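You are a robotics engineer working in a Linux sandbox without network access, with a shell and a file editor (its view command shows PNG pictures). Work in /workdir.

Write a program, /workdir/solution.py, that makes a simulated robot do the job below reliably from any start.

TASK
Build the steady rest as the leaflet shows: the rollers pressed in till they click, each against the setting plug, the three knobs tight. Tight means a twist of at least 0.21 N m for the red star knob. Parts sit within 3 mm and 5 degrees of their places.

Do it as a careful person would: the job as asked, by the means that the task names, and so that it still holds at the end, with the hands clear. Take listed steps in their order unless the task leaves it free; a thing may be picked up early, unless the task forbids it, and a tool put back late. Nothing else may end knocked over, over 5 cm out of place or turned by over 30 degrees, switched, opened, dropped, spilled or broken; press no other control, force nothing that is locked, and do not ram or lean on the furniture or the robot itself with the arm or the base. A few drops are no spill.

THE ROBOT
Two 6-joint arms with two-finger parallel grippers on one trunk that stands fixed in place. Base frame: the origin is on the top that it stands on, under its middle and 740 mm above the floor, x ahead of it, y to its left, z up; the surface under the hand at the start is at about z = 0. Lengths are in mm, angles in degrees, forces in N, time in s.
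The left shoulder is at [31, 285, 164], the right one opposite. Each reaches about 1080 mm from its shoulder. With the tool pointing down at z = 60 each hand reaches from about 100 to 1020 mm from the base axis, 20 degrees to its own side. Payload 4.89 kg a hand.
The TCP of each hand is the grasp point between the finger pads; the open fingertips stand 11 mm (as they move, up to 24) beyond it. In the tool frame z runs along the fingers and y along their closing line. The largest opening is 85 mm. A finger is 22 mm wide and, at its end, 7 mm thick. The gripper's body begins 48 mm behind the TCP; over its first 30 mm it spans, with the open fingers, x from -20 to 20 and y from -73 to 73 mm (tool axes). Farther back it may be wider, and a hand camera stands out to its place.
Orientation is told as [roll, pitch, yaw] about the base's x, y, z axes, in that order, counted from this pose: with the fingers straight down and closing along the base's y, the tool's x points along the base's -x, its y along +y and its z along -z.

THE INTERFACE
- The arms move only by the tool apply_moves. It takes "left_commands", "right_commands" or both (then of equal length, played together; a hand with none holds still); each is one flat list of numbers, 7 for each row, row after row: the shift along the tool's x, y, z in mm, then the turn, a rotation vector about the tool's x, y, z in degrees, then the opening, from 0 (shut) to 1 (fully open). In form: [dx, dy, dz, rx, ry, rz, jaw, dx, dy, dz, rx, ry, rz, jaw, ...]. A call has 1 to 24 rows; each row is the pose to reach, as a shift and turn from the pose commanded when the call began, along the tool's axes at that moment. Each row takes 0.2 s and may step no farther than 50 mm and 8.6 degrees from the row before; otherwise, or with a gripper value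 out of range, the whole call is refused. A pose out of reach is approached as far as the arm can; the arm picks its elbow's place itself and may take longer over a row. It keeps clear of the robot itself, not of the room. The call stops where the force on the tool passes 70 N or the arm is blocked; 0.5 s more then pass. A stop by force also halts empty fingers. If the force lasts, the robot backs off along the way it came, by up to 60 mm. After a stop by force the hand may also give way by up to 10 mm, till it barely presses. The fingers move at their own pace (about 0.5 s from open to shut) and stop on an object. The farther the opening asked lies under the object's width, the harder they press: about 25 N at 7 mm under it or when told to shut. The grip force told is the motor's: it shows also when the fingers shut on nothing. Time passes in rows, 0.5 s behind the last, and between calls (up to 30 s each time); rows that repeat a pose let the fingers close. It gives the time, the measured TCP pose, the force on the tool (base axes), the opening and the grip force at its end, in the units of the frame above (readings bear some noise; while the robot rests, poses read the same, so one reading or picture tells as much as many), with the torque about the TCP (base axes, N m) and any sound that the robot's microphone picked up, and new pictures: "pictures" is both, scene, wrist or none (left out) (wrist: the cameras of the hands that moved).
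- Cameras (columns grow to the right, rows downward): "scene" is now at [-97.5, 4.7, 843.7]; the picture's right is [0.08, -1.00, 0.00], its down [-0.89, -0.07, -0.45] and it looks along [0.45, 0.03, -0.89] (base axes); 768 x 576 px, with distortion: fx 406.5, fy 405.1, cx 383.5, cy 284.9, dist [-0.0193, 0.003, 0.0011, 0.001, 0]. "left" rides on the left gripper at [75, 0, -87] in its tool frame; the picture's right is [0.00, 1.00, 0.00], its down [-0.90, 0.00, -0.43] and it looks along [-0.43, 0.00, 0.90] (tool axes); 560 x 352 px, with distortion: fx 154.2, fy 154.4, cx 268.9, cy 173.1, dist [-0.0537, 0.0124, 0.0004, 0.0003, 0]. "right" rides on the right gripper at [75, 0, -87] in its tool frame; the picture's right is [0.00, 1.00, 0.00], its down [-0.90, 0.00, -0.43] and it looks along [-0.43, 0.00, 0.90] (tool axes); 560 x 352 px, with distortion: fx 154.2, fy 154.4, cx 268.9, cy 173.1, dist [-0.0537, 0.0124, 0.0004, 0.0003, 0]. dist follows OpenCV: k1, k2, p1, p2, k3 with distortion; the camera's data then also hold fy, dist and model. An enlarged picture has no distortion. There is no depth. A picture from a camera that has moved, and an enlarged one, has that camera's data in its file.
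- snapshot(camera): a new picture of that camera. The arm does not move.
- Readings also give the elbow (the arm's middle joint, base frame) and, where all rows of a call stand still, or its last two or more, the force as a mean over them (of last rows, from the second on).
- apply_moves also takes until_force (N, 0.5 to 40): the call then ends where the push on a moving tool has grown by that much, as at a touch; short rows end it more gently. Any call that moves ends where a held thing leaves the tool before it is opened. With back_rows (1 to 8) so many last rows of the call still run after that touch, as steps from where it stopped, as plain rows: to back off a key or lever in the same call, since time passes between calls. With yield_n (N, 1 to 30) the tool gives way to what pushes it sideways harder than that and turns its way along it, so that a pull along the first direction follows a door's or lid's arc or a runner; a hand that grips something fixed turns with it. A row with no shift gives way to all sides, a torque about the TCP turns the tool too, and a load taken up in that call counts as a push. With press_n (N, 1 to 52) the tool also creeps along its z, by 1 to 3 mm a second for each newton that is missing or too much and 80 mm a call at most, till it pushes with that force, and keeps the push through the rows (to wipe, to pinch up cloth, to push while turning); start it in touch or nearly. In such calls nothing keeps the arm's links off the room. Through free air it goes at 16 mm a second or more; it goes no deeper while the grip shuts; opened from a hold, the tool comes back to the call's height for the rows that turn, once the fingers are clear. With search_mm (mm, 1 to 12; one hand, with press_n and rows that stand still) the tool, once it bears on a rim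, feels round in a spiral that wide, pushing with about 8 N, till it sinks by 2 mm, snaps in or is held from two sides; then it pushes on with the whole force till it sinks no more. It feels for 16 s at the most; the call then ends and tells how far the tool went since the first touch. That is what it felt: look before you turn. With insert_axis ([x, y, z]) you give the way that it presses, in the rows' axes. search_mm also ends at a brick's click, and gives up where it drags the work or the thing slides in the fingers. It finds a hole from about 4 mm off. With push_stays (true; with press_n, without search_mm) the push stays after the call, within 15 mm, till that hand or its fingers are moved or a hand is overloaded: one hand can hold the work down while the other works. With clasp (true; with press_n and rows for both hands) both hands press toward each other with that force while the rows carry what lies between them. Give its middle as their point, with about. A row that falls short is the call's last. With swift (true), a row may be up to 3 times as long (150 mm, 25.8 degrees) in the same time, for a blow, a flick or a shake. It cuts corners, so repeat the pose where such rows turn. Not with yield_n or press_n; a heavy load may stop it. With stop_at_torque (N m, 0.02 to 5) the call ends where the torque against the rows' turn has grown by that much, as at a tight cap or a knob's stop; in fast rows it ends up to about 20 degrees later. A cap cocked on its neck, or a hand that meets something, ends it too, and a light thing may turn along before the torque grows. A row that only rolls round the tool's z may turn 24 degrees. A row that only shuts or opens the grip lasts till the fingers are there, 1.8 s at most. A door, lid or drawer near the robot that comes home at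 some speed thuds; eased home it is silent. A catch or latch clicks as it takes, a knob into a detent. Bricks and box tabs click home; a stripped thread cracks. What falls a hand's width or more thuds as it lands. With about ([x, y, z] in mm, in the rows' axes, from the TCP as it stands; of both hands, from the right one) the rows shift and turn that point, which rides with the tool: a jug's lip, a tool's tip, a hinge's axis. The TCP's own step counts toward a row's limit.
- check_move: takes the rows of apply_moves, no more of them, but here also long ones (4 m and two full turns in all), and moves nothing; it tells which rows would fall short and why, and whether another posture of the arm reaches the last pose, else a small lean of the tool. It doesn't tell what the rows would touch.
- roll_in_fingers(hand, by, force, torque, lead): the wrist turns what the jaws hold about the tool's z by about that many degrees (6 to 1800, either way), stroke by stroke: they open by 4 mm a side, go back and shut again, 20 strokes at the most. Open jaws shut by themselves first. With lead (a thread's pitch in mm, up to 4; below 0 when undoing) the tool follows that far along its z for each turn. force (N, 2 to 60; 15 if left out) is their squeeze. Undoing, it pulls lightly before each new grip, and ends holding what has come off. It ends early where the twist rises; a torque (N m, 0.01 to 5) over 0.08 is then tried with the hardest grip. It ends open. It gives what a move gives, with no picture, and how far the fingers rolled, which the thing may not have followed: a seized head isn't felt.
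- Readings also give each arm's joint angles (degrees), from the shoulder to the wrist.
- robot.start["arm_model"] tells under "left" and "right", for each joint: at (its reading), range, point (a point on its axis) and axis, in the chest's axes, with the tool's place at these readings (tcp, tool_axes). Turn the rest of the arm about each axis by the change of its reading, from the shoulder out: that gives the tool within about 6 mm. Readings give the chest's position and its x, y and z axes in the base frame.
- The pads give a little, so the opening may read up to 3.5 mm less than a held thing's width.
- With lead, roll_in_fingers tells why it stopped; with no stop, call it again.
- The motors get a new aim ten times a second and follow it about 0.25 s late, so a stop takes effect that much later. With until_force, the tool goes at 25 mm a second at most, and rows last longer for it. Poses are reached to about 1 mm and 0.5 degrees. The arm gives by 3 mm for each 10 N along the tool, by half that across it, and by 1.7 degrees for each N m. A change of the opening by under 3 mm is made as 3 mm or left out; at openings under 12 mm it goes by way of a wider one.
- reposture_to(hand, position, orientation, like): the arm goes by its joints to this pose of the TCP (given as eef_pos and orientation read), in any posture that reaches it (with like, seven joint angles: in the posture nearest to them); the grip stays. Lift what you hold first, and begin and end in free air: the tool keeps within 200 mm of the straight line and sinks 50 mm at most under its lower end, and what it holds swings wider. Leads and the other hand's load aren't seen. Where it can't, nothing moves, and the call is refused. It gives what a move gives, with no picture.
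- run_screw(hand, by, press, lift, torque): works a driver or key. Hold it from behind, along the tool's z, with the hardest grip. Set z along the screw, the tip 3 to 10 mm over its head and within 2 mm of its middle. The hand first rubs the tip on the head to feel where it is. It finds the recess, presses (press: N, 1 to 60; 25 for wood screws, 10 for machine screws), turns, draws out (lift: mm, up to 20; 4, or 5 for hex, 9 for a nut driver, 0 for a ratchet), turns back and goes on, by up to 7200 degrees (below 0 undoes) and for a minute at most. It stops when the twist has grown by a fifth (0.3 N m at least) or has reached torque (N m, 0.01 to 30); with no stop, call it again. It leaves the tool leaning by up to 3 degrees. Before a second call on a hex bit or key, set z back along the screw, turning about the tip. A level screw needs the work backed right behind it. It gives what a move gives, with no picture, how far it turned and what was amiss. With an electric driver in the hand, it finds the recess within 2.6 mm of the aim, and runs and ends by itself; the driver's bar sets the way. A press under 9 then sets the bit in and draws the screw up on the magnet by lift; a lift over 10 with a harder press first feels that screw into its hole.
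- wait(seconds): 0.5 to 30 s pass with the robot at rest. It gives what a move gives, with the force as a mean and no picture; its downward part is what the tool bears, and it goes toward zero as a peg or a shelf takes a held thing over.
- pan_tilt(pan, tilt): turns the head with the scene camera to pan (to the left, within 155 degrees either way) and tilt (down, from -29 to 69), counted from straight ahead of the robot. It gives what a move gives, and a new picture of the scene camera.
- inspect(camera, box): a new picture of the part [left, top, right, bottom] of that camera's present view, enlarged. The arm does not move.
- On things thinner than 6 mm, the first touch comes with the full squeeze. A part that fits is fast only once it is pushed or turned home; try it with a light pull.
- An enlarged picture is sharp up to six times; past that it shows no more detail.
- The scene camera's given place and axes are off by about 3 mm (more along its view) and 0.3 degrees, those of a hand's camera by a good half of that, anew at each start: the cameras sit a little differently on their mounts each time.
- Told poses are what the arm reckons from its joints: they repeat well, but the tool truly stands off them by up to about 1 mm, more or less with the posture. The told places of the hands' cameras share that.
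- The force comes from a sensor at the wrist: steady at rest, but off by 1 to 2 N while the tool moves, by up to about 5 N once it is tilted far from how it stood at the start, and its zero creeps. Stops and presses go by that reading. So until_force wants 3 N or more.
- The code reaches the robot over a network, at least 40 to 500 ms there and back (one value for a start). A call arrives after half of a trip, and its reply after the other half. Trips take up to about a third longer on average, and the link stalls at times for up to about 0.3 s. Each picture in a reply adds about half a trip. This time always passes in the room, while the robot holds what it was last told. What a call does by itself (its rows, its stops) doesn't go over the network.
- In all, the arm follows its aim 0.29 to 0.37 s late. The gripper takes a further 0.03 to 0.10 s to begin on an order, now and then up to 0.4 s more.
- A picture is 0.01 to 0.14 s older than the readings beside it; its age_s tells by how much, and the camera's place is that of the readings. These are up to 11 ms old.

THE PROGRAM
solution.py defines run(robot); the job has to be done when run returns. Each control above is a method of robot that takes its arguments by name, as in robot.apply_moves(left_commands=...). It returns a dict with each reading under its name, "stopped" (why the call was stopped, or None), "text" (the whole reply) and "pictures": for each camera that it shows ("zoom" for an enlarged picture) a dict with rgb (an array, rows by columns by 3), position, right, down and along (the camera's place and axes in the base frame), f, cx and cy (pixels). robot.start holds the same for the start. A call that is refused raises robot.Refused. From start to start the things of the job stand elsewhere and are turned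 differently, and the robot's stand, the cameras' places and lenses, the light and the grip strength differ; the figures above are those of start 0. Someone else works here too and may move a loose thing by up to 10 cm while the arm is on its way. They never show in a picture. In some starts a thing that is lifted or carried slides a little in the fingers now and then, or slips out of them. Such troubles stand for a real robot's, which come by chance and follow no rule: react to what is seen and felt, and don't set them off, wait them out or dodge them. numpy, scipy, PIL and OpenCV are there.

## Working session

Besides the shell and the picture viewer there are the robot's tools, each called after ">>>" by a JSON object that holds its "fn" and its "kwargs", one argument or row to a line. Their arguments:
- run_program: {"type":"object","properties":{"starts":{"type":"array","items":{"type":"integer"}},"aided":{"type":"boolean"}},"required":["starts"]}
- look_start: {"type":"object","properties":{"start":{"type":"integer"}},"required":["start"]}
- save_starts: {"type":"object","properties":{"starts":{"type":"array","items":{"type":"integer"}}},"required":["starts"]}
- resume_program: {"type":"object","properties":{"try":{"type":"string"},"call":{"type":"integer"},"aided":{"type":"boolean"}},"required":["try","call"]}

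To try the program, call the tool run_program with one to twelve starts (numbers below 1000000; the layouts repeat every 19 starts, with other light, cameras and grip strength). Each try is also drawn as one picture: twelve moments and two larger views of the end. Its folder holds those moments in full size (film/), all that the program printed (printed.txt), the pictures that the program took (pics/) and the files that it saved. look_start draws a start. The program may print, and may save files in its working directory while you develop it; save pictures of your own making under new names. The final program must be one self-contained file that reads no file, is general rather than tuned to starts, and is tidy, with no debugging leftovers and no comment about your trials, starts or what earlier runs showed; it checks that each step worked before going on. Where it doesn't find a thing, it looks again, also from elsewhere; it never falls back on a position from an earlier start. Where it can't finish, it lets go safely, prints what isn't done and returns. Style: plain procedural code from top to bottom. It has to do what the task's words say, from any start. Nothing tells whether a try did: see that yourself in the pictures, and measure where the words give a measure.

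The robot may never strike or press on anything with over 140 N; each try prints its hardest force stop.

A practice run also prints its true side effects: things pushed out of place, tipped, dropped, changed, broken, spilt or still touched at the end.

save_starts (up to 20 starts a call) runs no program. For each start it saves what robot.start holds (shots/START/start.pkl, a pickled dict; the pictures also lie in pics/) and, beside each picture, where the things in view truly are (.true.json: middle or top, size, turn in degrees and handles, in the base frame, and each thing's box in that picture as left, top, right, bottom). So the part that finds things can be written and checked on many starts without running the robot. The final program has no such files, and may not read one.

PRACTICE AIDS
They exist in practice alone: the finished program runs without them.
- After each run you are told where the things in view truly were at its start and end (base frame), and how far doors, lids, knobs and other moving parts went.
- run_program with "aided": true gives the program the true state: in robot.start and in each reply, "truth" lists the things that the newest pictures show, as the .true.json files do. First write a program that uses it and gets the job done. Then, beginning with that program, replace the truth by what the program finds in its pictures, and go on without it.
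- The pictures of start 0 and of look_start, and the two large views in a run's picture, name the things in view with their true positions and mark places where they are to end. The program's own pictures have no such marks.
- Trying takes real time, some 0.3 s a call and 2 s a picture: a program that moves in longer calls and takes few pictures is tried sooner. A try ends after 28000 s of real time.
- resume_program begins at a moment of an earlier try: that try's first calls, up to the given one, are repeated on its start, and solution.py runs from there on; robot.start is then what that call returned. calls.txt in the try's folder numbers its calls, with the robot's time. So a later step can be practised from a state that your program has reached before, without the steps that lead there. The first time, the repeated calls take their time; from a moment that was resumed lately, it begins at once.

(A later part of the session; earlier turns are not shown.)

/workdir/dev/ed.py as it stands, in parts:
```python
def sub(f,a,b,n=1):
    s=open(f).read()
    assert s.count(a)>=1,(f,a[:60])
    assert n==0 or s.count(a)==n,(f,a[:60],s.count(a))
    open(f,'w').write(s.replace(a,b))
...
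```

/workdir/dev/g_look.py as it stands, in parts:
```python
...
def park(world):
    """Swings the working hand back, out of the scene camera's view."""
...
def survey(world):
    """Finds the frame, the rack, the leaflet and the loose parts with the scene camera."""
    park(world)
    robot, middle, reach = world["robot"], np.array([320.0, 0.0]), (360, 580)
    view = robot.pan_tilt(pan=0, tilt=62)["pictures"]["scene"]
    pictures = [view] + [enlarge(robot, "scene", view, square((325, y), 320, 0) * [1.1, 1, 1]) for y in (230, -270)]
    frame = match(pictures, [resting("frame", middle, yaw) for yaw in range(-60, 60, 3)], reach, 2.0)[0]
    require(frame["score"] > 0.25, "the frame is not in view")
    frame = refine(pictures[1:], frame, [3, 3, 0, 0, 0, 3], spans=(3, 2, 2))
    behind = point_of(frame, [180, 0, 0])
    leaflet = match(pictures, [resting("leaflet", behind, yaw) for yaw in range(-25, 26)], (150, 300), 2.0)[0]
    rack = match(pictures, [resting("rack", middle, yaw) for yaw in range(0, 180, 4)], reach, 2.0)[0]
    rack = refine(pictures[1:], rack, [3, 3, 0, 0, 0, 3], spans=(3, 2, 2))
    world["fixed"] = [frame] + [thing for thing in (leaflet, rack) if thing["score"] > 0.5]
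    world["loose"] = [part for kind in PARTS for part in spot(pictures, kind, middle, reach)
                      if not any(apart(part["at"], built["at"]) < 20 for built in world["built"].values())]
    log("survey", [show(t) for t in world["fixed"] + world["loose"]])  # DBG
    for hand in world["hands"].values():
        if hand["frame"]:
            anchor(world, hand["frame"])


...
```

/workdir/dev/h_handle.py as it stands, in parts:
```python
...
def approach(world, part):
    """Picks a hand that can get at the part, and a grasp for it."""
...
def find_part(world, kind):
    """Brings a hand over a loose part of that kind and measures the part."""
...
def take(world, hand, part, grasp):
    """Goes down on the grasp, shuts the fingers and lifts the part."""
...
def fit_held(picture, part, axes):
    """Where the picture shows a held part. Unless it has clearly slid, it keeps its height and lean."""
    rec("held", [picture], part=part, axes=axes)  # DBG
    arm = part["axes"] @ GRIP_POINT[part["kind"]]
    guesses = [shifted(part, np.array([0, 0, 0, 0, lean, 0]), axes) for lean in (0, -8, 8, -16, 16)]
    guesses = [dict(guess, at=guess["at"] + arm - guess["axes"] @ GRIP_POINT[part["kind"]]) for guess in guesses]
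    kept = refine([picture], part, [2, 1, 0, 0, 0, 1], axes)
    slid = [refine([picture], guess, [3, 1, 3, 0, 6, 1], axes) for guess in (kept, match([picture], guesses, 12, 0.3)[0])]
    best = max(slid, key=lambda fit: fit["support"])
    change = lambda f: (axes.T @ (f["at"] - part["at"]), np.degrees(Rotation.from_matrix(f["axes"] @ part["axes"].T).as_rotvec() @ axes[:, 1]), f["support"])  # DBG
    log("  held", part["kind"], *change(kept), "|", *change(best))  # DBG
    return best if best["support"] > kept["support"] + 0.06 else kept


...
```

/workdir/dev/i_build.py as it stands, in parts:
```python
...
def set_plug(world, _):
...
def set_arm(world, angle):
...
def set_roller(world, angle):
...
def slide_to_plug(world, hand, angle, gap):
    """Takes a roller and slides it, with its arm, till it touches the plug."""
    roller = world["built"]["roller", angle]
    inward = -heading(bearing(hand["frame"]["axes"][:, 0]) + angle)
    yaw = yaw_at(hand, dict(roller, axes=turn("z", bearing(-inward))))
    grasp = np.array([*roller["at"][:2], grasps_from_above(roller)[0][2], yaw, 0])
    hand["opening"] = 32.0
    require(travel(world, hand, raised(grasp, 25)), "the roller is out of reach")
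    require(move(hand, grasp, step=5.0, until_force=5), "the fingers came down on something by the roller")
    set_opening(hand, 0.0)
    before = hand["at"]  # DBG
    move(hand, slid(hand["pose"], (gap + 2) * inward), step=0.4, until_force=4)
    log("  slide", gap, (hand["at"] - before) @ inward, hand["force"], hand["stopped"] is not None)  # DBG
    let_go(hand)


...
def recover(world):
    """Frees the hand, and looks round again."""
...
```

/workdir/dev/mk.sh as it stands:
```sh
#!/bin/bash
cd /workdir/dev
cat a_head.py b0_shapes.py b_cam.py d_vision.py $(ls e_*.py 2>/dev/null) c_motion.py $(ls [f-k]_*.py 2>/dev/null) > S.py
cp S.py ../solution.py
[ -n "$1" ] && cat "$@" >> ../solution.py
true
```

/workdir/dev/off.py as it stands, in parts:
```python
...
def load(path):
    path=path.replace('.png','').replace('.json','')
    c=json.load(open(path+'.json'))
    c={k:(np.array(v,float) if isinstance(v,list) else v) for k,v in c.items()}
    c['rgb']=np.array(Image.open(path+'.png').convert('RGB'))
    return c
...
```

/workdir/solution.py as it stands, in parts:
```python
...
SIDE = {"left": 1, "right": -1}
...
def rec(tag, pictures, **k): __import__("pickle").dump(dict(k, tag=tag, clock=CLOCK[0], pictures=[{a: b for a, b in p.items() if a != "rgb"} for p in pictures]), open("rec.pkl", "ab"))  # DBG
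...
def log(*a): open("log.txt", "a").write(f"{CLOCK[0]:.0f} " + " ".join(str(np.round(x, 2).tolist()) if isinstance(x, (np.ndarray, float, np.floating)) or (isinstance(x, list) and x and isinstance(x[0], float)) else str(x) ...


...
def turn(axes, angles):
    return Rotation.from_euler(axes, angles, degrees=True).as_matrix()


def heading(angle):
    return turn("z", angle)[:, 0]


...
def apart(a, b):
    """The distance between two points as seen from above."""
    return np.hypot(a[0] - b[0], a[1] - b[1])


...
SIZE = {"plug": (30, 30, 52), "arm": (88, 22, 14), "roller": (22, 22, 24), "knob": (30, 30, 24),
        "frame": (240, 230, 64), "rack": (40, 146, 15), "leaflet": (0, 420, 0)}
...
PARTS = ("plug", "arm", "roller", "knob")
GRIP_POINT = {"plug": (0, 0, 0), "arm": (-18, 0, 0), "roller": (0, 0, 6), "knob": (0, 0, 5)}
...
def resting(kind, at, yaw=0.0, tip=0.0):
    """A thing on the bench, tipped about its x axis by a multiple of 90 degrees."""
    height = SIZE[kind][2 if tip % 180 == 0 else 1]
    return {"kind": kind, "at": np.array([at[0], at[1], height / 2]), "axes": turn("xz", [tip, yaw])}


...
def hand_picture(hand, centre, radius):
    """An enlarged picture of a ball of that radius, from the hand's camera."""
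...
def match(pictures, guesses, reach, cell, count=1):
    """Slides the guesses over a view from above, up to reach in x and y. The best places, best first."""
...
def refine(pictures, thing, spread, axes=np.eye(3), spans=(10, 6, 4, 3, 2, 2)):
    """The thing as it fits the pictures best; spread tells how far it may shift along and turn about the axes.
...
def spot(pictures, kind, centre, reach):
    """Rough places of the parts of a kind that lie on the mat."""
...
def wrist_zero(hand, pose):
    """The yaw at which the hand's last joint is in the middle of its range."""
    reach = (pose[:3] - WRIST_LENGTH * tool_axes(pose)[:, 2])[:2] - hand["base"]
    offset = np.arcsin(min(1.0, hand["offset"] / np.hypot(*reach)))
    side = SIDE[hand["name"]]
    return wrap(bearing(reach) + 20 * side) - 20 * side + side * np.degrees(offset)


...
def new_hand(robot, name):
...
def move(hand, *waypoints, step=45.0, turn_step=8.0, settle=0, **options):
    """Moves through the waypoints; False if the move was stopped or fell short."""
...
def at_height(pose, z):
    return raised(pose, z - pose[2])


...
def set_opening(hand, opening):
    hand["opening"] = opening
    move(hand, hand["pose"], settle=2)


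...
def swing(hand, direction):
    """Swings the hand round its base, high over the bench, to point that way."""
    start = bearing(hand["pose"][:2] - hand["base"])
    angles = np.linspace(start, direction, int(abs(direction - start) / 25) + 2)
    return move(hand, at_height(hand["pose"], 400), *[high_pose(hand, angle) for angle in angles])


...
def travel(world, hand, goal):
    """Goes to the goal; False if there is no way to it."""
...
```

```bash
cd /workdir/runs; for s in 8 16 18; do echo == $s; grep "gaps\|slide\|SETB\|held\|pull\|stroke\|roll \|no route" 011_start$s/log.txt | cut -c1-200; done
```

```text
== 8
67   held plug [0.09, 0.92, -0.0] -0.0 0.81 | [0.4, 0.92, -0.27] 0.24 0.8
108   held arm [1.04, -0.21, 0.0] 0.0 0.78 | [0.62, -0.22, 0.59] -0.22 0.81
149   held arm [-0.69, -0.29, 0.0] 0.0 0.91 | [-1.35, -0.29, 0.87] -0.44 0.94
188   held arm [1.02, 0.09, 0.0] 0.0 0.84 | [0.7, 0.1, 0.46] -0.21 0.85
252   held roller [-0.28, 0.01, 0.0] 0.0 0.85 | [-0.15, 0.01, -0.14] 0.19 0.85
294   held roller [0.03, 0.45, -0.0] -0.0 0.81 | [0.25, 0.45, -0.31] 0.08 0.84
302   ! None stopped in row 3 (right hand): it sank and bears again, or is held from two sides; the commanded pose is now the measured one [330.6, 40.9, 76.4]
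370   held roller [-0.9, 0.46, 0.0] -0.0 0.83 | [-0.67, 0.47, -0.36] 0.04 0.87
394   gaps [5.16, 3.67, 2.41] plug [-0.44, -0.17, 12.0] [0.96, 0.9, 0.87, 0.83]
410   slide 5.16 6.1 [1.0, 0.5, 0.5] True
422   slide 3.67 1.2 [0.3, 0.1, 0.2] True
436   slide 2.41 2.78 [0.9, -0.2, 0.3] True
441   gaps [-0.27, 2.75, -0.23] plug [-0.58, 0.09, 12.0] [0.94, 0.89, 0.85, 0.89]
451   slide 2.75 0.9 [0.6, 0.1, 0.2] True
456   gaps [-0.27, 1.85, -0.21] plug [-0.32, 0.09, 12.0] [0.85, 0.81, 0.96, 0.83]
464   slide 1.85 0.4 [1.5, -0.3, 0.5] True
469   gaps [-0.26, 1.56, -0.19] plug [-0.15, 0.25, 12.0] [0.85, 0.75, 0.95, 0.82]
477   slide 1.56 0.3 [0.4, 0.3, 0.5] True
480 SETBACK the rollers against the plug: a roller stands off the plug
514   gaps [-0.33, 1.33, -0.29] plug [-0.0, -0.24, 12.0] [0.97, 0.9, 0.91, 0.82]
522   slide 1.33 2.3 [-3.2, 0.5, 0.6] False
528   gaps [-0.27, -0.3, -0.18] plug [0.24, 0.1, 12.0] [0.84, 0.79, 0.91, 0.83]
546   held knob [-0.2, -0.28, 0.0] 0.0 0.69 | [-0.03, -0.28, -0.19] 0.23 0.7
564   stroke [0.4, -0.2, -1.2] [0.3, -2.9, 4.1]
566   pull True [0.4, -0.2, -1.3] [0.5, -3.9, 1.1]
629   roll None 910.0 [0.4, 0.0, -3.2] [0.1, 0.1, 0.0]
697   roll the twist at the wrist rose to the torque asked for 742.0 [0.3, -0.1, -5.8] [0.6, 0.5, 0.2]
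719   held knob [-0.29, -0.39, 0.0] -0.0 0.72 | [0.06, -0.33, -0.4] 0.26 0.72
736   stroke [0.2, 0.1, -1.0] [0.5, -4.0, 3.7]
738   pull True [0.2, 0.0, -1.0] [0.7, 0.0, 0.0]
802   roll None 910.0 [0.1, 0.3, -4.3] [0.4, 0.1, 0.1]
868   roll the twist at the wrist rose to the torque asked for 742.0 [0.2, 0.1, -5.8] [0.3, 0.0, 0.0]
893   held knob [-0.75, -0.27, 0.0] 0.0 0.69 | [-0.54, -0.26, -0.23] 0.21 0.67
910   stroke [0.0, -0.2, -1.0] [2.9, -3.1, 3.9]
912   pull True [0.0, -0.1, -1.0] [0.9, -3.3, 1.0]
975   roll None 910.0 [0.1, -0.4, -3.2] [0.6, 0.6, 0.3]
1042   roll the twist at the wrist rose to the torque asked for 742.0 [-0.1, -0.4, -4.7] [0.6, 0.7, 0.2]
1048   gaps [-0.24, -0.27, -0.16] plug [0.15, 0.05, 12.0] [0.85, 0.82, 0.9, 0.84]
== 16
63   held plug [0.29, 0.76, -0.0] 0.0 0.8 | [0.65, 0.76, -0.37] 0.17 0.8
71   ! None stopped in row 3 (right hand): it sank and bears again, or is held from two sides; the commanded pose is now the measured one [261.5, -9.5, 71.2]
109   held arm [-1.53, 0.71, -0.0] -0.0 0.93 | [-1.93, 0.71, 0.42] -0.24 0.92
146   held arm [1.92, 0.84, 0.0] -0.0 0.78 | [1.04, 0.86, 1.06] -0.21 0.88
156   ! None stopped in row 3 (right hand): it sank and bears again, or is held from two sides; the commanded pose is now the measured one [212.4, -9.9, 57.2]
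183   held arm [0.92, 0.54, -0.0] 0.0 0.82 | [0.35, 0.56, 0.89] -0.22 0.91
213   held roller [-0.7, 0.66, 0.0] -0.0 0.83 | [-0.44, 0.66, -0.45] -0.05 0.84
248   held roller [0.21, 0.9, 0.0] 0.0 0.86 | [0.45, 0.9, -0.25] 0.35 0.87
285   held roller [-1.11, 0.16, 0.0] 0.0 0.76 | [-0.57, 0.24, -0.91] -0.01 0.9
307   gaps [3.54, 5.2, 2.46] plug [0.04, -0.49, 12.0] [0.98, 0.95, 0.94, 0.83]
317   slide 3.54 4.2 [4.0, 1.3, 0.5] False
330   slide 5.2 5.3 [-2.9, 0.2, 0.5] False
344   slide 2.46 3.77 [0.1, -0.1, 0.7] True
348   gaps [-0.03, -0.23, -0.24] plug [-0.45, -0.11, 12.0] [0.96, 0.93, 0.92, 0.91]
399   held knob [-0.64, 1.12, -0.0] 0.0 0.73 | [-0.44, 1.12, -0.23] 0.18 0.74
416   stroke [0.6, 0.6, -0.9] [-0.5, 0.7, 3.1]
418   pull True [0.6, 0.6, -0.9] [-0.3, 0.2, -0.1]
480   roll None 910.0 [-0.4, 0.7, -4.9] [-0.1, 0.4, 0.3]
548   roll the twist at the wrist rose to the torque asked for 745.0 [-0.3, 0.7, -7.1] [0.1, 0.0, -0.3]
569   held knob [-0.22, 0.91, -0.0] 0.0 0.61 | [0.32, 0.86, -0.65] 0.42 0.65
586   stroke [0.0, -0.4, -1.0] [0.9, 0.3, 3.1]
588   pull True [0.0, -0.3, -1.0] [0.1, 0.0, -0.2]
650   roll None 910.0 [0.5, -0.3, -3.8] [-0.3, 0.0, -0.1]
715   roll the twist at the wrist rose to the torque asked for 745.0 [-0.2, -0.1, -7.0] [0.0, -0.5, 0.5]
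719   no route [178.93, -9.54, 149.88, -71.4, 0.0] [93.33, -335.78, 109.0, -75.0, 0.0] 5 left hand would fall short: row 5, 6 (row 5: the arm would meet the other arm; short by 30.0 mm and 0.0 degrees
719   no route [178.93, -9.54, 149.88, -71.4, 0.0] [93.33, -335.78, 109.0, -75.0, 0.0] 5 left hand would fall short: row 5, 6 (row 5: the arm would meet the other arm; short by 31.0 mm and 0.0 degrees
719   no route [178.93, -9.54, 149.88, -71.4, 0.0] [93.33, -335.78, 109.0, -75.0, 0.0] 5 left hand would fall short: row 5, 6 (row 5: the arm would meet the other arm; short by 33.0 mm and 0.0 degrees
738   held knob [-0.4, 0.95, 0.0] -0.0 0.63 | [0.12, 0.94, -0.63] 0.29 0.67
754   stroke [-0.3, -0.1, -0.9] [0.3, 0.6, 3.1]
756   pull True [-0.3, -0.1, -0.9] [0.0, 0.3, -0.4]
818   roll None 910.0 [0.4, -0.6, -4.3] [-0.3, 0.0, 0.0]
883   roll the twist at the wrist rose to the torque asked for 745.0 [-0.1, -0.8, -7.1] [-0.3, -0.5, 0.0]
889   gaps [-0.04, -0.17, -0.18] plug [0.18, -0.01, 12.0] [0.93, 0.82, 0.9, 0.8]
== 18
70   held plug [-0.44, 0.45, -0.0] -0.0 0.67 | [0.08, 0.43, -0.75] 0.04 0.81
110   held arm [-1.6, 0.88, 0.0] -0.0 0.87 | [-1.96, 0.88, 0.28] -0.42 0.89
205   held arm [1.41, -0.13, -0.0] -0.0 0.75 | [0.59, -0.11, 1.27] -0.34 0.9
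266   held arm [-0.17, 0.79, -0.0] -0.0 0.74 | [-0.87, 0.84, 1.1] -0.49 0.81
320   held roller [-0.84, 0.02, -0.0] -0.0 0.81 | [-0.63, 0.02, -0.3] 0.04 0.85
328   ! None stopped in row 3 (left hand): it sank and bears again, or is held from two sides; the commanded pose is now the measured one [274.5, 167.8, 75.9]
362   held roller [0.57, 0.05, -0.0] 0.0 0.82 | [0.8, 0.05, -0.29] 0.14 0.86
399   held roller [-0.07, 0.64, 0.0] -0.0 0.88 | [0.14, 0.64, -0.28] 0.18 0.88
422   gaps [4.53, 3.33, 0.39] plug [-1.25, 0.71, 12.0] [0.92, 0.93, 0.94, 0.97]
438   slide 4.53 5.22 [0.2, 0.3, 0.5] True
451   slide 3.33 4.7 [-3.6, 0.8, 0.7] False
463   slide 0.39 0.32 [0.3, 0.4, 0.4] True
467   gaps [-0.19, -0.31, -0.01] plug [-0.51, 0.13, 12.0] [0.93, 0.9, 0.92, 0.95]
480 SETBACK knob 1: the fingers missed the knob
534   held knob [0.6, -0.43, -0.0] -0.0 0.59 | [1.16, -0.36, -0.58] 0.61 0.62
550   stroke [1.1, -0.5, -1.1] [-0.4, -4.1, 0.8]
552   pull True [1.1, -0.5, -1.1] [0.7, -4.9, 0.1]
615   roll None 910.0 [1.1, 0.2, -3.8] [-0.2, 0.6, 0.5]
681   roll the twist at the wrist rose to the torque asked for 743.0 [0.9, 0.7, -6.3] [-0.2, 0.6, 0.4]
685   no route [300.31, 210.22, 149.95, 44.6, 0.0] [48.75, 87.93, 34.0, 45.0, 0.0] 5 right hand would fall short: row 5, 6 (row 5: the arm would meet the robot's body; short by 10.0 mm and 0.0 degrees
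685   no route [300.31, 210.22, 149.95, 44.6, 0.0] [48.75, 87.93, 34.0, 45.0, 0.0] 5 right hand would fall short: row 5, 6 (row 5: the arm would meet the robot's body; short by 18.0 mm and 0.0 degrees
685   no route [300.31, 210.22, 149.95, 44.6, 0.0] [48.75, 87.93, 34.0, 45.0, 0.0] 5 right hand would fall short: row 5, 6 (row 5: the arm would meet the robot's body; short by 9.0 mm and 0.0 degrees;
702   held knob [0.91, -0.51, 0.0] 0.0 0.71 | [1.08, -0.51, -0.12] 0.49 0.72
719   stroke [1.4, -0.4, -0.8] [-0.7, -3.5, 4.9]
722   pull True [1.4, -0.3, -0.7] [0.1, 0.1, 0.0]
784   roll None 910.0 [0.9, 0.0, -3.9] [-0.2, 0.0, 0.4]
852   roll the twist at the wrist rose to the torque asked for 743.0 [1.0, 0.1, -5.3] [0.2, 0.3, 0.2]
874   held knob [0.5, -0.3, -0.0] 0.0 0.65 | [1.0, -0.28, -0.5] 0.56 0.69
888   stroke [0.9, -0.6, -1.0] [-2.0, -3.3, 1.9]
890   pull True [0.9, -0.6, -1.0] [-1.2, -3.4, 0.0]
951   roll None 910.0 [1.1, 0.3, -3.0] [-0.1, -0.3, 0.6]
1018   roll the twist at the wrist rose to the torque asked for 743.0 [0.9, 0.2, -4.5] [-0.1, 0.4, -0.3]
1024   gaps [-0.26, -0.3, 0.03] plug [-0.23, -0.07, 12.0] [0.88, 0.82, 0.89, 0.92]
```

```bash
cd /workdir/runs; grep -l "left the tool" */calls.txt */log.txt */printed.txt 2>/dev/null; for f in */log.txt; do grep -H -B2 "left the tool\|slipped" $f | cut -c1-200; done | head -80; head -5 011_start2/calls.txt | cut -c1-200; cat 011_start2/printed.txt | tail -8 | cut -c1-400
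```

```text
010_start12/log.txt
010_start2/log.txt
010_start4/log.txt
011_start2/log.txt
010_start12/log.txt-262   ident ['roller[522.6, -195.4, 12.4]y0.0t0.0s0.83u0.90', 'roller[533.4, -196.9, 11.1]y-98.8t90.0s0.22u0.21', 'roller[523.6, -193.9, 11.6]y-0.0t180.0s0.39u0.20']
010_start12/log.txt-270   take roller [522.64, -195.38, 40.36, -0.0, 0.0] [0.16, -0.12, -0.16] 21.6 [-0.3, 1.7, 0.8]
010_start12/log.txt:272   ! None stopped in row 7 (right hand): the held thing left the tool; the commanded pose is now the measured one [459.7, -112.5, 125.6]
010_start12/log.txt:275 SETBACK roller 2: the roller slipped out of the fingers
010_start2/log.txt-290   ident ['arm[414.5, 392.1, 6.3]y104.3t0.0s0.88u0.85', 'arm[418.9, 388.2, 12.1]y104.6t90.0s0.48u0.46']
010_start2/log.txt-298   take arm [418.92, 374.62, 24.27, 104.33, 0.0] [-0.12, 0.08, -0.17] 22.0 [-0.7, -0.3, 1.0]
010_start2/log.txt:298   ! None stopped in row 5 (left hand): the held thing left the tool; the commanded pose is now the measured one [419.1, 374.9, 43.7]
010_start2/log.txt:299 SETBACK arm 3: the arm slipped out of the fingers
--
010_start2/log.txt-565   ident ['roller[195.0, -274.0, 11.8]y-0.0t0.0s0.25u0.21', 'roller[200.3, -271.8, 10.2]y-68.6t90.0s0.55u0.48', 'roller[195.8, -273.2, 12.3]y0.0t180.0s0.27u0.21']
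010_start2/log.txt-572   take roller [194.69, -274.03, 24.22, 21.36, 0.0] [0.31, 0.03, 0.28] 21.5 [-0.5, 0.6, 0.6]
010_start2/log.txt:574   ! None stopped in row 5 (left hand): the held thing left the tool; the commanded pose is now the measured one [195.4, -274.9, 57.4]
010_start2/log.txt:576 SETBACK roller 3: the roller slipped out of the fingers
010_start4/log.txt-165   ident ['arm[147.6, 256.8, 7.1]y-98.1t0.0s0.67u0.96', 'arm[158.3, 252.0, 10.2]y82.3t90.0s0.37u0.26']
010_start4/log.txt-175   take arm [150.14, 274.59, 25.07, 81.85, 0.0] [0.26, 0.01, -0.17] 22.0 [-0.3, -0.3, 0.5]
010_start4/log.txt:177   ! None stopped in row 19 (right hand): the held thing left the tool; the commanded pose is now the measured one [170.0, 275.2, 44.5]
010_start4/log.txt:183 SETBACK arm 1: the arm slipped out of the fingers
--
010_start4/log.txt-228   ident ['arm[154.2, 58.8, 6.9]y150.7t0.0s0.65u0.88', 'arm[153.2, 62.8, 12.7]y150.9t90.0s0.38u0.40']
010_start4/log.txt-243   take arm [169.87, 50.04, 24.88, 150.74, 0.0] [-0.07, 0.16, 0.32] 22.0 [-0.1, -0.2, 0.6]
010_start4/log.txt:244   ! thud stopped in row 5 (right hand): the held thing left the tool; the commanded pose is now the measured one [192.1, 69.4, 124.8]
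010_start4/log.txt:247 SETBACK arm 1: the arm slipped out of the fingers
011_start2/log.txt-93   ident ['arm[228.9, -241.9, 7.0]y-178.6t0.0s0.77u0.96', 'arm[230.3, -245.3, 11.0]y1.4t90.0s0.43u0.46']
011_start2/log.txt-101   take arm [246.91, -241.47, 25.0, 1.39, 0.0] [0.29, -0.13, 0.6] 22.0 [-0.1, 0.0, 0.0]
011_start2/log.txt:102   ! None stopped in row 4 (left hand): the held thing left the tool; the commanded pose is now the measured one [250.3, -230.7, 120.6]
011_start2/log.txt:104 SETBACK arm 1: the arm slipped out of the fingers
1 5.7 s apply_moves
2 11.2 s apply_moves
3 17.0 s apply_moves
4 19.7 s apply_moves
5 21.0 s pan_tilt
arm 3: no loose arm is in view
arm 3: no loose arm is in view
arm 3: no loose arm is in view
arm 3: no loose arm is in view
arm 3: no loose arm is in view
arm 3: no loose arm is in view
arm 3: no loose arm is in view
Not done: arm 3, roller 1, roller 2, roller 3, the rollers against the plug, knob 1, knob 2, knob 3
```

```bash
cd /workdir; cat dev/pk.py dev/off.py dev/ed.py dev/t1.py; ls runs/011_start4/pics | head -30; ls runs/011_start4/pics | wc -l; du -sh runs; df -h /workdir | tail -1
```

```text
import re,glob
def pics(run,t0,t1):
    T=[float(l.split()[1]) for l in open(f'/workdir/runs/{run}/calls.txt') if l.split()[-1]=='inspect']
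    F=sorted(glob.glob(f'/workdir/runs/{run}/pics/*_zoom.png'),key=lambda f:int(f.split('/')[-1].split('_')[0]))
    assert len(T)==len(F),(len(T),len(F))
    return [f for t,f in zip(T,F) if t0<=t<=t1]
if __name__=='__main__':
    import sys; sys.path.insert(0,'/workdir'); from mont import mont
    F=[]
    for a in sys.argv[3:]:
        r,t0,t1=a.split(':');F+=pics(r,float(t0),float(t1))
    print([f.split('/')[-1][:-9] for f in F]); mont('/workdir/view/a.png',F,int(sys.argv[1]),float(sys.argv[2]))
import json,numpy as np,cv2,glob
from PIL import Image
def load(path):
    path=path.replace('.png','').replace('.json','')
    c=json.load(open(path+'.json'))
    c={k:(np.array(v,float) if isinstance(v,list) else v) for k,v in c.items()}
    c['rgb']=np.array(Image.open(path+'.png').convert('RGB'))
    return c
def proj(c,P):
    P=np.atleast_2d(P)-c['position']
    z=P@c['along']; x=P@c['right']/z; y=P@c['down']/z
    if 'dist' in c:
        k1,k2,p1,p2,k3=c['dist']; r2=x*x+y*y; k=1+k1*r2+k2*r2*r2+k3*r2**3
        x,y=x*k+2*p1*x*y+p2*(r2+2*x*x),y*k+p1*(r2+2*y*y)+2*p2*x*y
    return np.c_[c['cx']+c['f']*x,c['cy']+c.get('fy',c['f'])*y]
def ray(c,u,v):
    d=c['along']+c['right']*(u-c['cx'])/c['f']+c['down']*(v-c['cy'])/c.get('fy',c['f'])
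    return d/np.linalg.norm(d)
def tri(obs):
    A=np.zeros((3,3));b=np.zeros(3)
    for c,u,v in obs:
        d=ray(c,u,v);M=np.eye(3)-np.outer(d,d);A+=M;b+=M@c['position']
    return np.linalg.solve(A,b)
def atz(c,u,v,z):
    d=ray(c,u,v);return c['position']+d*(z-c['position'][2])/d[2]
def rect(c,ctr,half,z,s=4):
    n=int(2*half*s);g=(np.arange(n)-(n-1)/2)/s
    X,Y=np.meshgrid(-g,-g,indexing='ij')
    uv=proj(c,np.c_[X.ravel()+ctr[0],Y.ravel()+ctr[1],np.full(n*n,z)]).astype(np.float32).reshape(n,n,2)
    return cv2.remap(c['rgb'],uv[...,0],uv[...,1],cv2.INTER_CUBIC)
def save(p,a): Image.fromarray(a).save(p)
def sub(f,a,b,n=1):
    s=open(f).read()
    assert s.count(a)>=1,(f,a[:60])
    assert n==0 or s.count(a)==n,(f,a[:60],s.count(a))
    open(f,'w').write(s.replace(a,b))
def fn(f,name,new):
    """replace top-level function name by text new ('' deletes)"""
    import re
    s=open(f).read()
    m=re.search(r'^def '+name+r'\(.*?(?=^def |^# -----|\Z)',s,re.S|re.M)
    assert m,(f,name)
    tail='\n\n' if m.end()<len(s) or s.endswith('\n\n\n') else ''
    t=new.strip('\n')+'\n'+tail if new.strip() else ''
    open(f,'w').write(s[:m.start()]+t+s[m.end():])
import sys,time,ast,re
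from off import load,save,glob,json
from S import *
from ef import grid
def truth(s):
    T={}
    for f in glob.glob(f'/workdir/shots/{s%19}/pics/*.true.json'):
        for t in json.load(open(f))['things']: T[(t['name'],tuple(t['centre']))]=t
    return list(T.values())
def show(p,things,s=1):
    im=cv2.resize(p['rgb'],None,fx=s,fy=s,interpolation=cv2.INTER_CUBIC)
    for t in things:
        e=placed(outline(t,p['position']),t['axes'],t['at'])
        for u in project(p,e[:,:3]):
            if abs(u).max()<2000: cv2.circle(im,tuple(int(round(16*((a+.5)*s-.5))) for a in u),12,(255,0,255),-1,cv2.LINE_AA,4)
    return im
def fmt(t): return f"{t['at'].round(1).tolist()} y{bearing(t['axes'][:,0]):.0f} t{tilt(t):.0f} s{t.get('score',0):.2f} u{t.get('support',0):.2f}"
if __name__=='__main__':
  for s in (2,3,8,14):
    R=f'../runs/009_start{s}/pics/'
    Z=[load(f) for f in sorted(glob.glob(R+'*zoom.png'))]; sc=load(sorted(glob.glob(R+'*scene.png'))[-1])
    P=[sc]+Z[:2]
    t0=time.time()
    fr=match(P,[resting('frame',(330,0),y) for y in range(-12,13,3)],(250,400),2.0,2);print('frame',[fmt(t) for t in fr],time.time()-t0)
    print('leaf',[fmt(t) for t in match(P,[resting('leaflet',fr[0]['at']+[170,0,0],y) for y in range(-12,13,1)],(120,200),2.0,2)],time.time()-t0)
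    print('rack',[fmt(t) for t in match(P,[resting('rack',(330,0),y) for y in range(0,180,3)],(330,560),1.5,2)],time.time()-t0)
    for k,n in (('arm',5),('plug',5)):
        print(k,[fmt(t) for t in match(P,rest_poses(k,(330,0),[0]),(330,560),1.2,n)],time.time()-t0)
000_left.json
000_left.png
000_right.json
000_right.png
000_scene.json
000_scene.png
007_scene.json
007_scene.png
008_zoom.json
008_zoom.png
009_zoom.json
009_zoom.png
016_zoom.json
016_zoom.png
020_zoom.json
020_zoom.png
025_zoom.json
025_zoom.png
030_zoom.json
030_zoom.png
033_zoom.json
033_zoom.png
045_zoom.json
045_zoom.png
058_zoom.json
058_zoom.png
061_zoom.json
061_zoom.png
066_zoom.json
066_zoom.png
160
326M	runs
/dev/vda        252G  1.8G   80G   3% /
```

```bash
cd /workdir; python dev/pk.py 3 1.0 011_start4:100:131 011_start4:706:715 011_start4:962:973 011_start4:1037:1048
```

```text
['066', '069', '083', '384', '456', '491']
```

View /workdir/view/a.png

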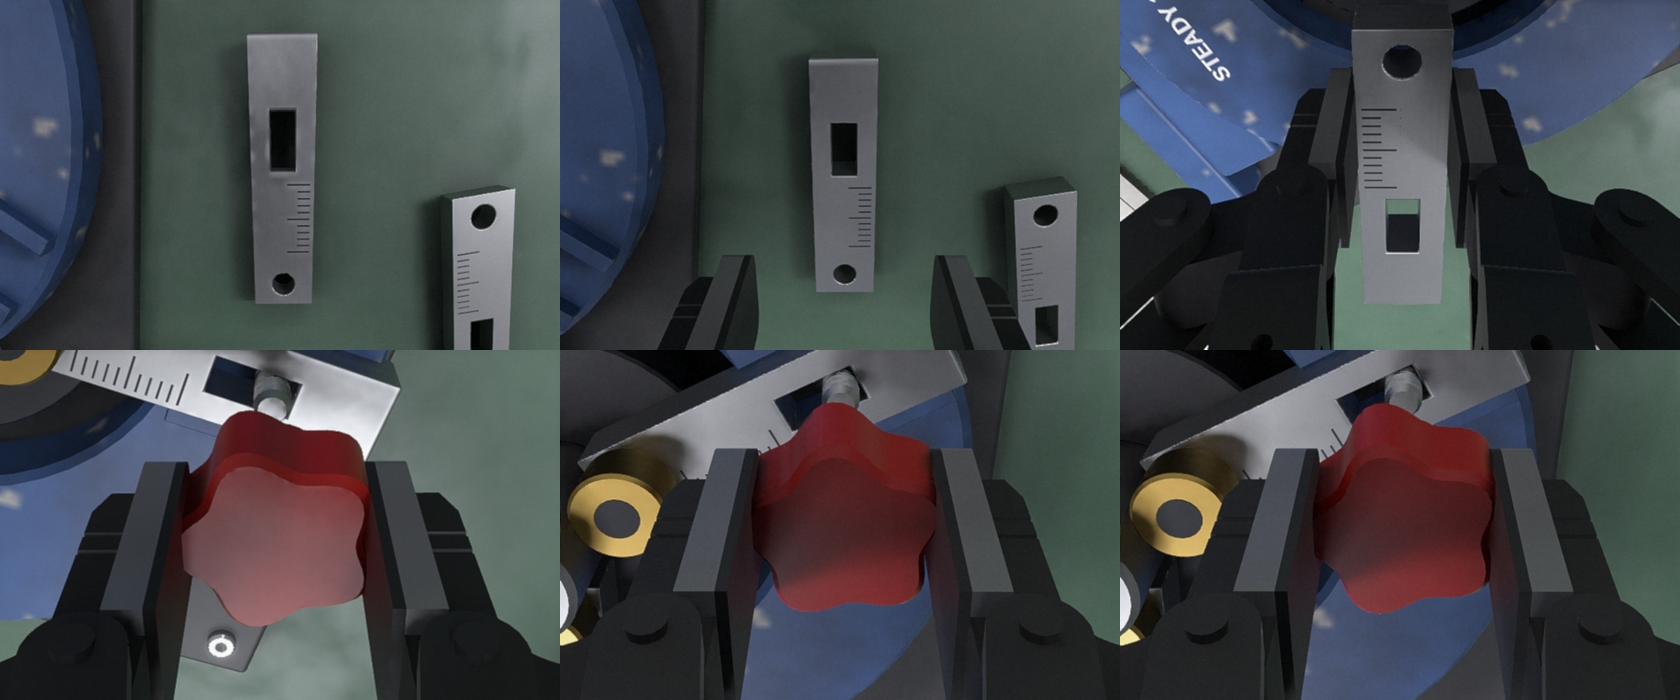

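```bash
cd /workdir; python - <<'E'
import json
d=json.load(open('shots/8/pics/000_scene.true.json'))
print(d.keys())
for t in d['things']: print(t)
E
cat dev/t2.py dev/t3.py | head -50; sed -n 1,20p dev/lib1.py
```

```text
dict_keys(['time_s', 'things'])
{'name': 'setting plug', 'centre': [324.0, -215.0, 26.0], 'size': [30.0, 30.0, 52.0], 'yaw': 68.0, 'tilt': 0, 'foot_top_z': [0.0, 52.0], 'box': [437, 273, 451, 290]}
{'name': 'slotted arm', 'centre': [233.0, 280.0, 7.0], 'size': [88.0, 22.0, 14.0], 'yaw': 125.0, 'tilt': 0, 'foot_top_z': [0.0, 14.0], 'box': [250, 316, 284, 343]}
{'name': 'slotted arm', 'centre': [398.0, 253.0, 7.0], 'size': [88.0, 22.0, 14.0], 'yaw': -94.0, 'tilt': 0, 'foot_top_z': [0.0, 14.0], 'box': [265, 271, 297, 280]}
{'name': 'slotted arm', 'centre': [186.0, 98.0, 7.0], 'size': [88.0, 22.0, 14.0], 'yaw': -52.0, 'tilt': 0, 'foot_top_z': [0.0, 14.0], 'box': [320, 326, 351, 355]}
{'name': 'bronze roller', 'centre': [518.0, -176.0, 12.0], 'size': [22.0, 22.0, 24.0], 'yaw': -86.0, 'tilt': 180, 'foot_top_z': [0.0, 24.0], 'box': [416, 228, 424, 235]}
{'name': 'red star knob', 'centre': [284.0, -114.0, 12.0], 'size': [30.0, 30.0, 24.0], 'yaw': 73.0, 'tilt': 0, 'foot_top_z': [0.0, 24.0], 'box': [404, 292, 416, 305]}
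{'name': 'bronze roller', 'centre': [450.0, -225.0, 16.0], 'size': [22.0, 22.0, 24.0], 'yaw': -90.0, 'tilt': 0, 'foot_top_z': [4.0, 28.0], 'box': [436, 242, 444, 250]}
{'name': 'red star knob', 'centre': [382.0, -164.0, 12.0], 'size': [30.0, 30.0, 24.0], 'yaw': 177.0, 'tilt': 0, 'foot_top_z': [0.0, 24.0], 'box': [417, 261, 429, 273]}
{'name': 'bronze roller', 'centre': [539.0, -241.0, 12.0], 'size': [22.0, 22.0, 24.0], 'yaw': 147.0, 'tilt': 0, 'foot_top_z': [0.0, 24.0], 'box': [437, 219, 444, 227]}
{'name': 'red star knob', 'centre': [364.0, -320.0, 12.0], 'size': [30.0, 30.0, 24.0], 'yaw': 89.0, 'tilt': 0, 'foot_top_z': [0.0, 24.0], 'box': [471, 263, 483, 275]}
{'name': 'leaflet', 'centre': [648.0, 64.0, 133.0], 'size': [420.0, 193.0, 265.0], 'yaw': -95.0, 'tilt': 0, 'foot_top_z': [0.0, 265.0], 'box': [255, 125, 411, 230]}
{'name': 'brass clamp collar', 'centre': [380.0, -660.0, 7.0], 'size': [34.0, 34.0, 14.0], 'yaw': -90.0, 'tilt': 0, 'foot_top_z': [0.0, 15.0]}
from t1 import *
for s in (2,3,8,14):
    R=f'../runs/009_start{s}/pics/'
    Z=[load(f) for f in sorted(glob.glob(R+'*zoom.png'))]; sc=load(sorted(glob.glob(R+'*scene.png'))[-1])
    P=[sc]+Z[:2]
    for k in ('plug','roller','knob'):
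        print(s,k,[(fmt(t),round(colour_share(P,'mat',t['at']+10*UP,20,36),2)) for t in spot(P,k,np.array([330,0.]),(380,600))])
    v=top_view(P,np.array([-50,-600,20.]),(760,1200),1.);m=colour_masks(v)
    o=np.zeros_like(v);o[m['mat']]=(0,90,0);o[m['knob']]=(255,0,0);o[m['roller']]=(255,200,0);o[m['plug']]=(200,200,200)
    save(f'../view/m{s}.png',o[::-1,::-1].astype(np.uint8))
from t1 import *
import ef
KN={'setting plug':'plug','slotted arm':'arm','bronze roller':'roller','red star knob':'knob'}
hand={'eye_axes':ef.CAMAX}
ims=[]
for s in (2,3,8,14):
    R=f'../runs/009_start{s}/pics/'
    Z=[load(f) for f in sorted(glob.glob(R+'*zoom.png'))]; sc=load(sorted(glob.glob(R+'*scene.png'))[-1])
    fr=match([sc]+Z[:2],[resting('frame',(330,0),y) for y in range(-12,13,3)],(250,400),2.0)[0]
    t0=time.time()
    fr=match(Z[2:3],[resting('frame',fr['at'],y) for y in range(-6,7,2)],25,1.0)[0]
    E=outline(fr,Z[2]['position'])
    def model(v):
        m=shifted(fr,v,np.eye(3)); return [(remount(p,hand,v[6:]),placed(E,m['axes'],m['at'])) for p in Z[2:5]]
    v,u=fit_edges(Z[2:5],model,[3,3,0,0,0,3,1.5,1.5,1.5,.2,.2,.2],(8,6,4,3,2,2))
    print(s,fmt(shifted(fr,v,np.eye(3))),v[5:].round(2),round(u,2),round(time.time()-t0,2))
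    Z=[remount(p,hand,v[6:]) for p in Z]
    i=5
    for l in open(R+'../printed.txt'):
        if not l.startswith("{'name"): continue
        t=ast.literal_eval(l[:l.index('}')+1]);k=KN[t['name']]
        P=[Z[i]] if not t['tilt'] else [Z[i+1],Z[i]]
        i+=3 if t['tilt'] else 1
        out=[];t0=time.time()
        for tip in (0,90,180):
            g=match(P[:1],rest_poses(k,np.array(t['centre'])+[5,-4,0],[tip]),25,0.5)[0]
            g=refine(P,g,[2,2,3 if len(P)>1 or k=='roller' else 0,0,0,5])
            out.append(g)
        b=max(out,key=lambda g:g['support'])
        print('  ',k,t['tilt'],(b['at']-t['centre']).round(1),round(wrap(bearing(b['axes'][:,0])-t['yaw']),1) if k=='arm' else '',[(round(float(g['score']),2),round(float(g['support']),2)) for g in out],round(time.time()-t0,1))
        if t['tilt']: ims+=[show(p,[b],1) for p in P]
save('../view/a.png',grid(ims,4)[::1,::1])
def Rz(a): return Rot.from_euler('z',a,degrees=True).as_matrix()
def fine(robot,h,p,R):
    r=goto(robot,h,p,R,v=False,hold=1)
    return goto(robot,h,p,R,hold=1)
def grip(robot,h,w):
    S[h]['jaw']=w/85
    r=take(robot.apply_moves(**{h+'_commands':[0,0,0,0,0,0,w/85]*3}))
    print('grip',w,brief(r,h)); return r
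def rel(robot,h,d,step=45,**kw): return goto(robot,h,S[h]['p']+d,S[h]['R'],step=step,**kw)
def pick(robot,h,xy,yaw,z,w):
    goto(robot,h,[*xy,130],yawR(yaw),jaw=(w+20)/85,v=False)
    fine(robot,h,[*xy,z+30],yawR(yaw))
    goto(robot,h,[*xy,z],yawR(yaw),step=10,until_force=8)
    grip(robot,h,0)
    rel(robot,h,[0,0,130-z],step=30)
def shot(robot,h,dz=25,half=46):
    c=robot.snapshot(camera=h)['pictures'][h]
    zoom(robot,h,c,S[h]['p']+S[h]['R'][:,2]*dz,half)
def still(robot,h,n,**kw):
    r=take(robot.apply_moves(**{h+'_commands':[0,0,0,0,0,0,S[h]['jaw']]*n},**kw)); print('still',kw,brief(r,h)); return r
```

```bash
cd /workdir; python dev/pk.py 3 1.0 011_start4:222:241 011_start2:130:153
```

```text
['146', '149', '154', '096', '100', '105']
```

View /workdir/view/a.png

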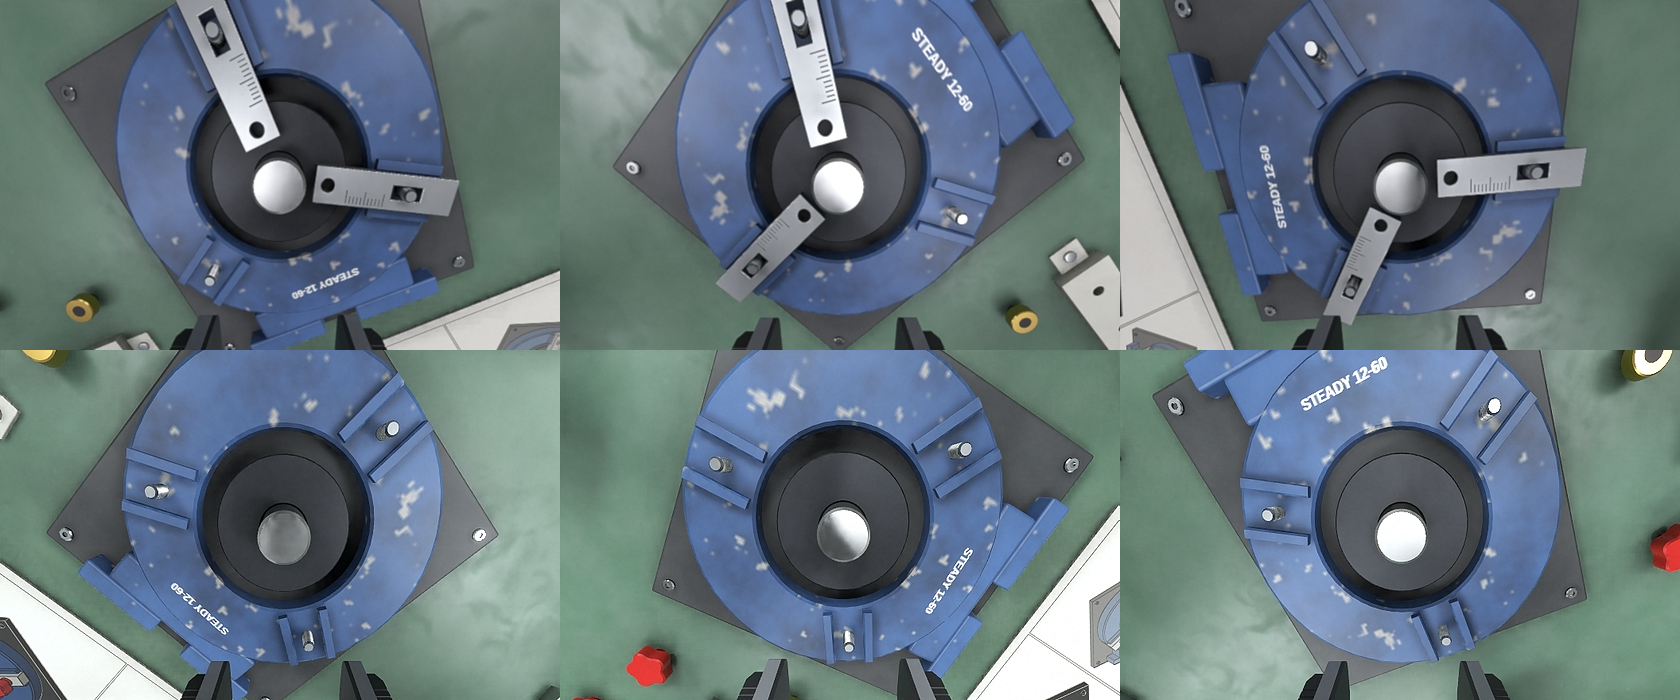

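```bash
cd /workdir/dev; python - <<'E'
from ed import *
sub('h_handle.py','''    arm = part["axes"] @ GRIP_POINT[part["kind"]]
''','''    if part["kind"] == "knob":
        spun = [dict(part, axes=part["axes"] @ turn("z", by)) for by in range(-36, 36, 6)]
        part = dict(part, axes=match([picture], spun, 8, 0.3)[0]["axes"])
    arm = part["axes"] @ GRIP_POINT[part["kind"]]
''')
sub('h_handle.py','kept = refine([picture], part, [2, 1, 0, 0, 0, 1], axes)','kept = refine([picture], part, [2, 1, 0, 0, 0, 3], axes)')
sub('h_handle.py','[3, 1, 3, 0, 6, 1], axes)','[3, 1, 3, 0, 6, 3], axes)')
sub('i_build.py','(gap + 2) * inward), step=0.4, until_force=4)','(gap + 1.3) * inward), step=1.0, settle=1, until_force=12)')
sub('g_look.py','''    world["loose"] = [part for kind in PARTS for part in spot(pictures, kind, middle, reach)
                      if not any(apart(part["at"], built["at"]) < 20 for built in world["built"].values())]
''','''    world["loose"] = [part for kind in PARTS for part in spot(pictures, kind, middle, reach)
                      if apart(part["at"], frame["at"] + 0.04 * (frame["at"] - view["position"])) > 105]
''')
E
cat > x_drop.py <<'E'


import pickle
NAMES = {'setting plug': 'plug', 'slotted arm': 'arm', 'bronze roller': 'roller', 'red star knob': 'knob'}


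def run(robot):
    world = {"robot": robot, "hands": {name: new_hand(robot, name) for name in SIDE}, "hand": None,
             "fixed": [], "loose": [], "built": {}}
    rng = np.random.default_rng(int(robot.start["left_eef_pos"][0] * 10))
    for name, hand in world["hands"].items():
        swing(hand, 140 * SIDE[name])
    survey(world)
    mode = int(rng.integers(4))
    todo = [["plug", "arm", "arm", "arm", "roller", "roller", "knob", "knob", "knob"], ["plug", "arm", "arm", "arm", "knob", "roller", "knob", "roller", "knob"],
            ["arm", "arm", "roller", "knob", "roller", "knob", "knob", "roller"], ["roller", "roller", "knob", "knob", "knob"]][mode]
    try:
        if mode >= 2:
            set_plug(world, 0)
            set_arm(world, 60)
        if mode == 3:
            set_arm(world, 180)
            set_arm(world, 300)
            set_roller(world, 60)
    except Setback as e:
        log("SETBACK", e)
        recover(world)
    for kind in todo:
        try:
            hand, part = find_part(world, kind)
            hand, grasp = approach(world, part)
            take(world, hand, part, grasp)
            frame = world["fixed"][0]
            for _ in range(20):
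                at = frame["at"] + (rng.uniform(20, 125) if rng.random() < 0.75 else rng.uniform(140, 220)) * heading(rng.uniform(0, 360))
                pose = np.array([at[0], at[1], rng.uniform(120, 150), 0, rng.choice([0, 0, 0, -30, 30, 50])])
                pose[3] = wrist_zero(hand, pose) + rng.uniform(-100, 100)
                if at[0] < frame["at"][0] + 100 and travel(world, hand, pose):
                    break
            hand["held"] = None
            set_opening(hand, 60.0)
            robot.wait(seconds=2)
            hand["opening"] = 30.0
            travel(world, hand, np.array([*pose[:2], 200, pose[3], 0]))
            truth = robot.snapshot(camera=hand["name"])["truth"]
            known = [t for t in world["fixed"] + world["loose"] + list(world["built"].values()) if t["kind"] == kind]
            new = [t for t in truth if NAMES.get(t["name"]) == kind and all(apart(t["centre"], k["at"]) > 14 for k in known)]
            log("drop", kind, pose, new)
            if not new:
                continue
            t = min(new, key=lambda t: apart(t["centre"], pose))
            true = np.array(t["centre"])
            centre = np.array([*(true[:2] + rng.uniform(-45, 45, 2)), 25])
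            world["fixed"].append(dict(resting(kind, true, t["yaw"]), at=true + [0, 0, max(0, t["foot_top_z"][1] - true[2] - SIZE[kind][2] / 2)]))
            pictures = []
            zero = wrist_zero(hand, np.array([*centre, 0, 0]))
            for yaw in zero + np.array([0, -110, 110]):
                if travel(world, hand, np.array([*(centre + 45 * heading(yaw))[:2], 165, yaw, 0])):
                    pictures += [hand_picture(hand, centre, 112), hand_picture(hand, true, 62 if kind == "arm" else 42)]
            rec("drop", pictures, kind=kind, true=t, truth=robot.snapshot(camera=hand["name"])["truth"], centre=centre, frame=frame, built=world["built"], fixed=world["fixed"], loose=world["loose"])
        except (Setback, robot.Refused) as e:
            log("SETBACK", kind, e)
            if world["hand"]:
                world["hand"]["held"] = None
                set_opening(world["hand"], 50.0)
                move(world["hand"], at_height(world["hand"]["pose"], 150))
            world["loose"] = [p for p in world["loose"] if p is not part]
    park(world)
    survey(world)
    pickle.dump(robot.snapshot(camera="scene")["truth"], open("end.pkl", "wb"))
E
./mk.sh x_drop.py; python -c "import ast;ast.parse(open('/workdir/solution.py').read())"
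```

```text
(no output)
```

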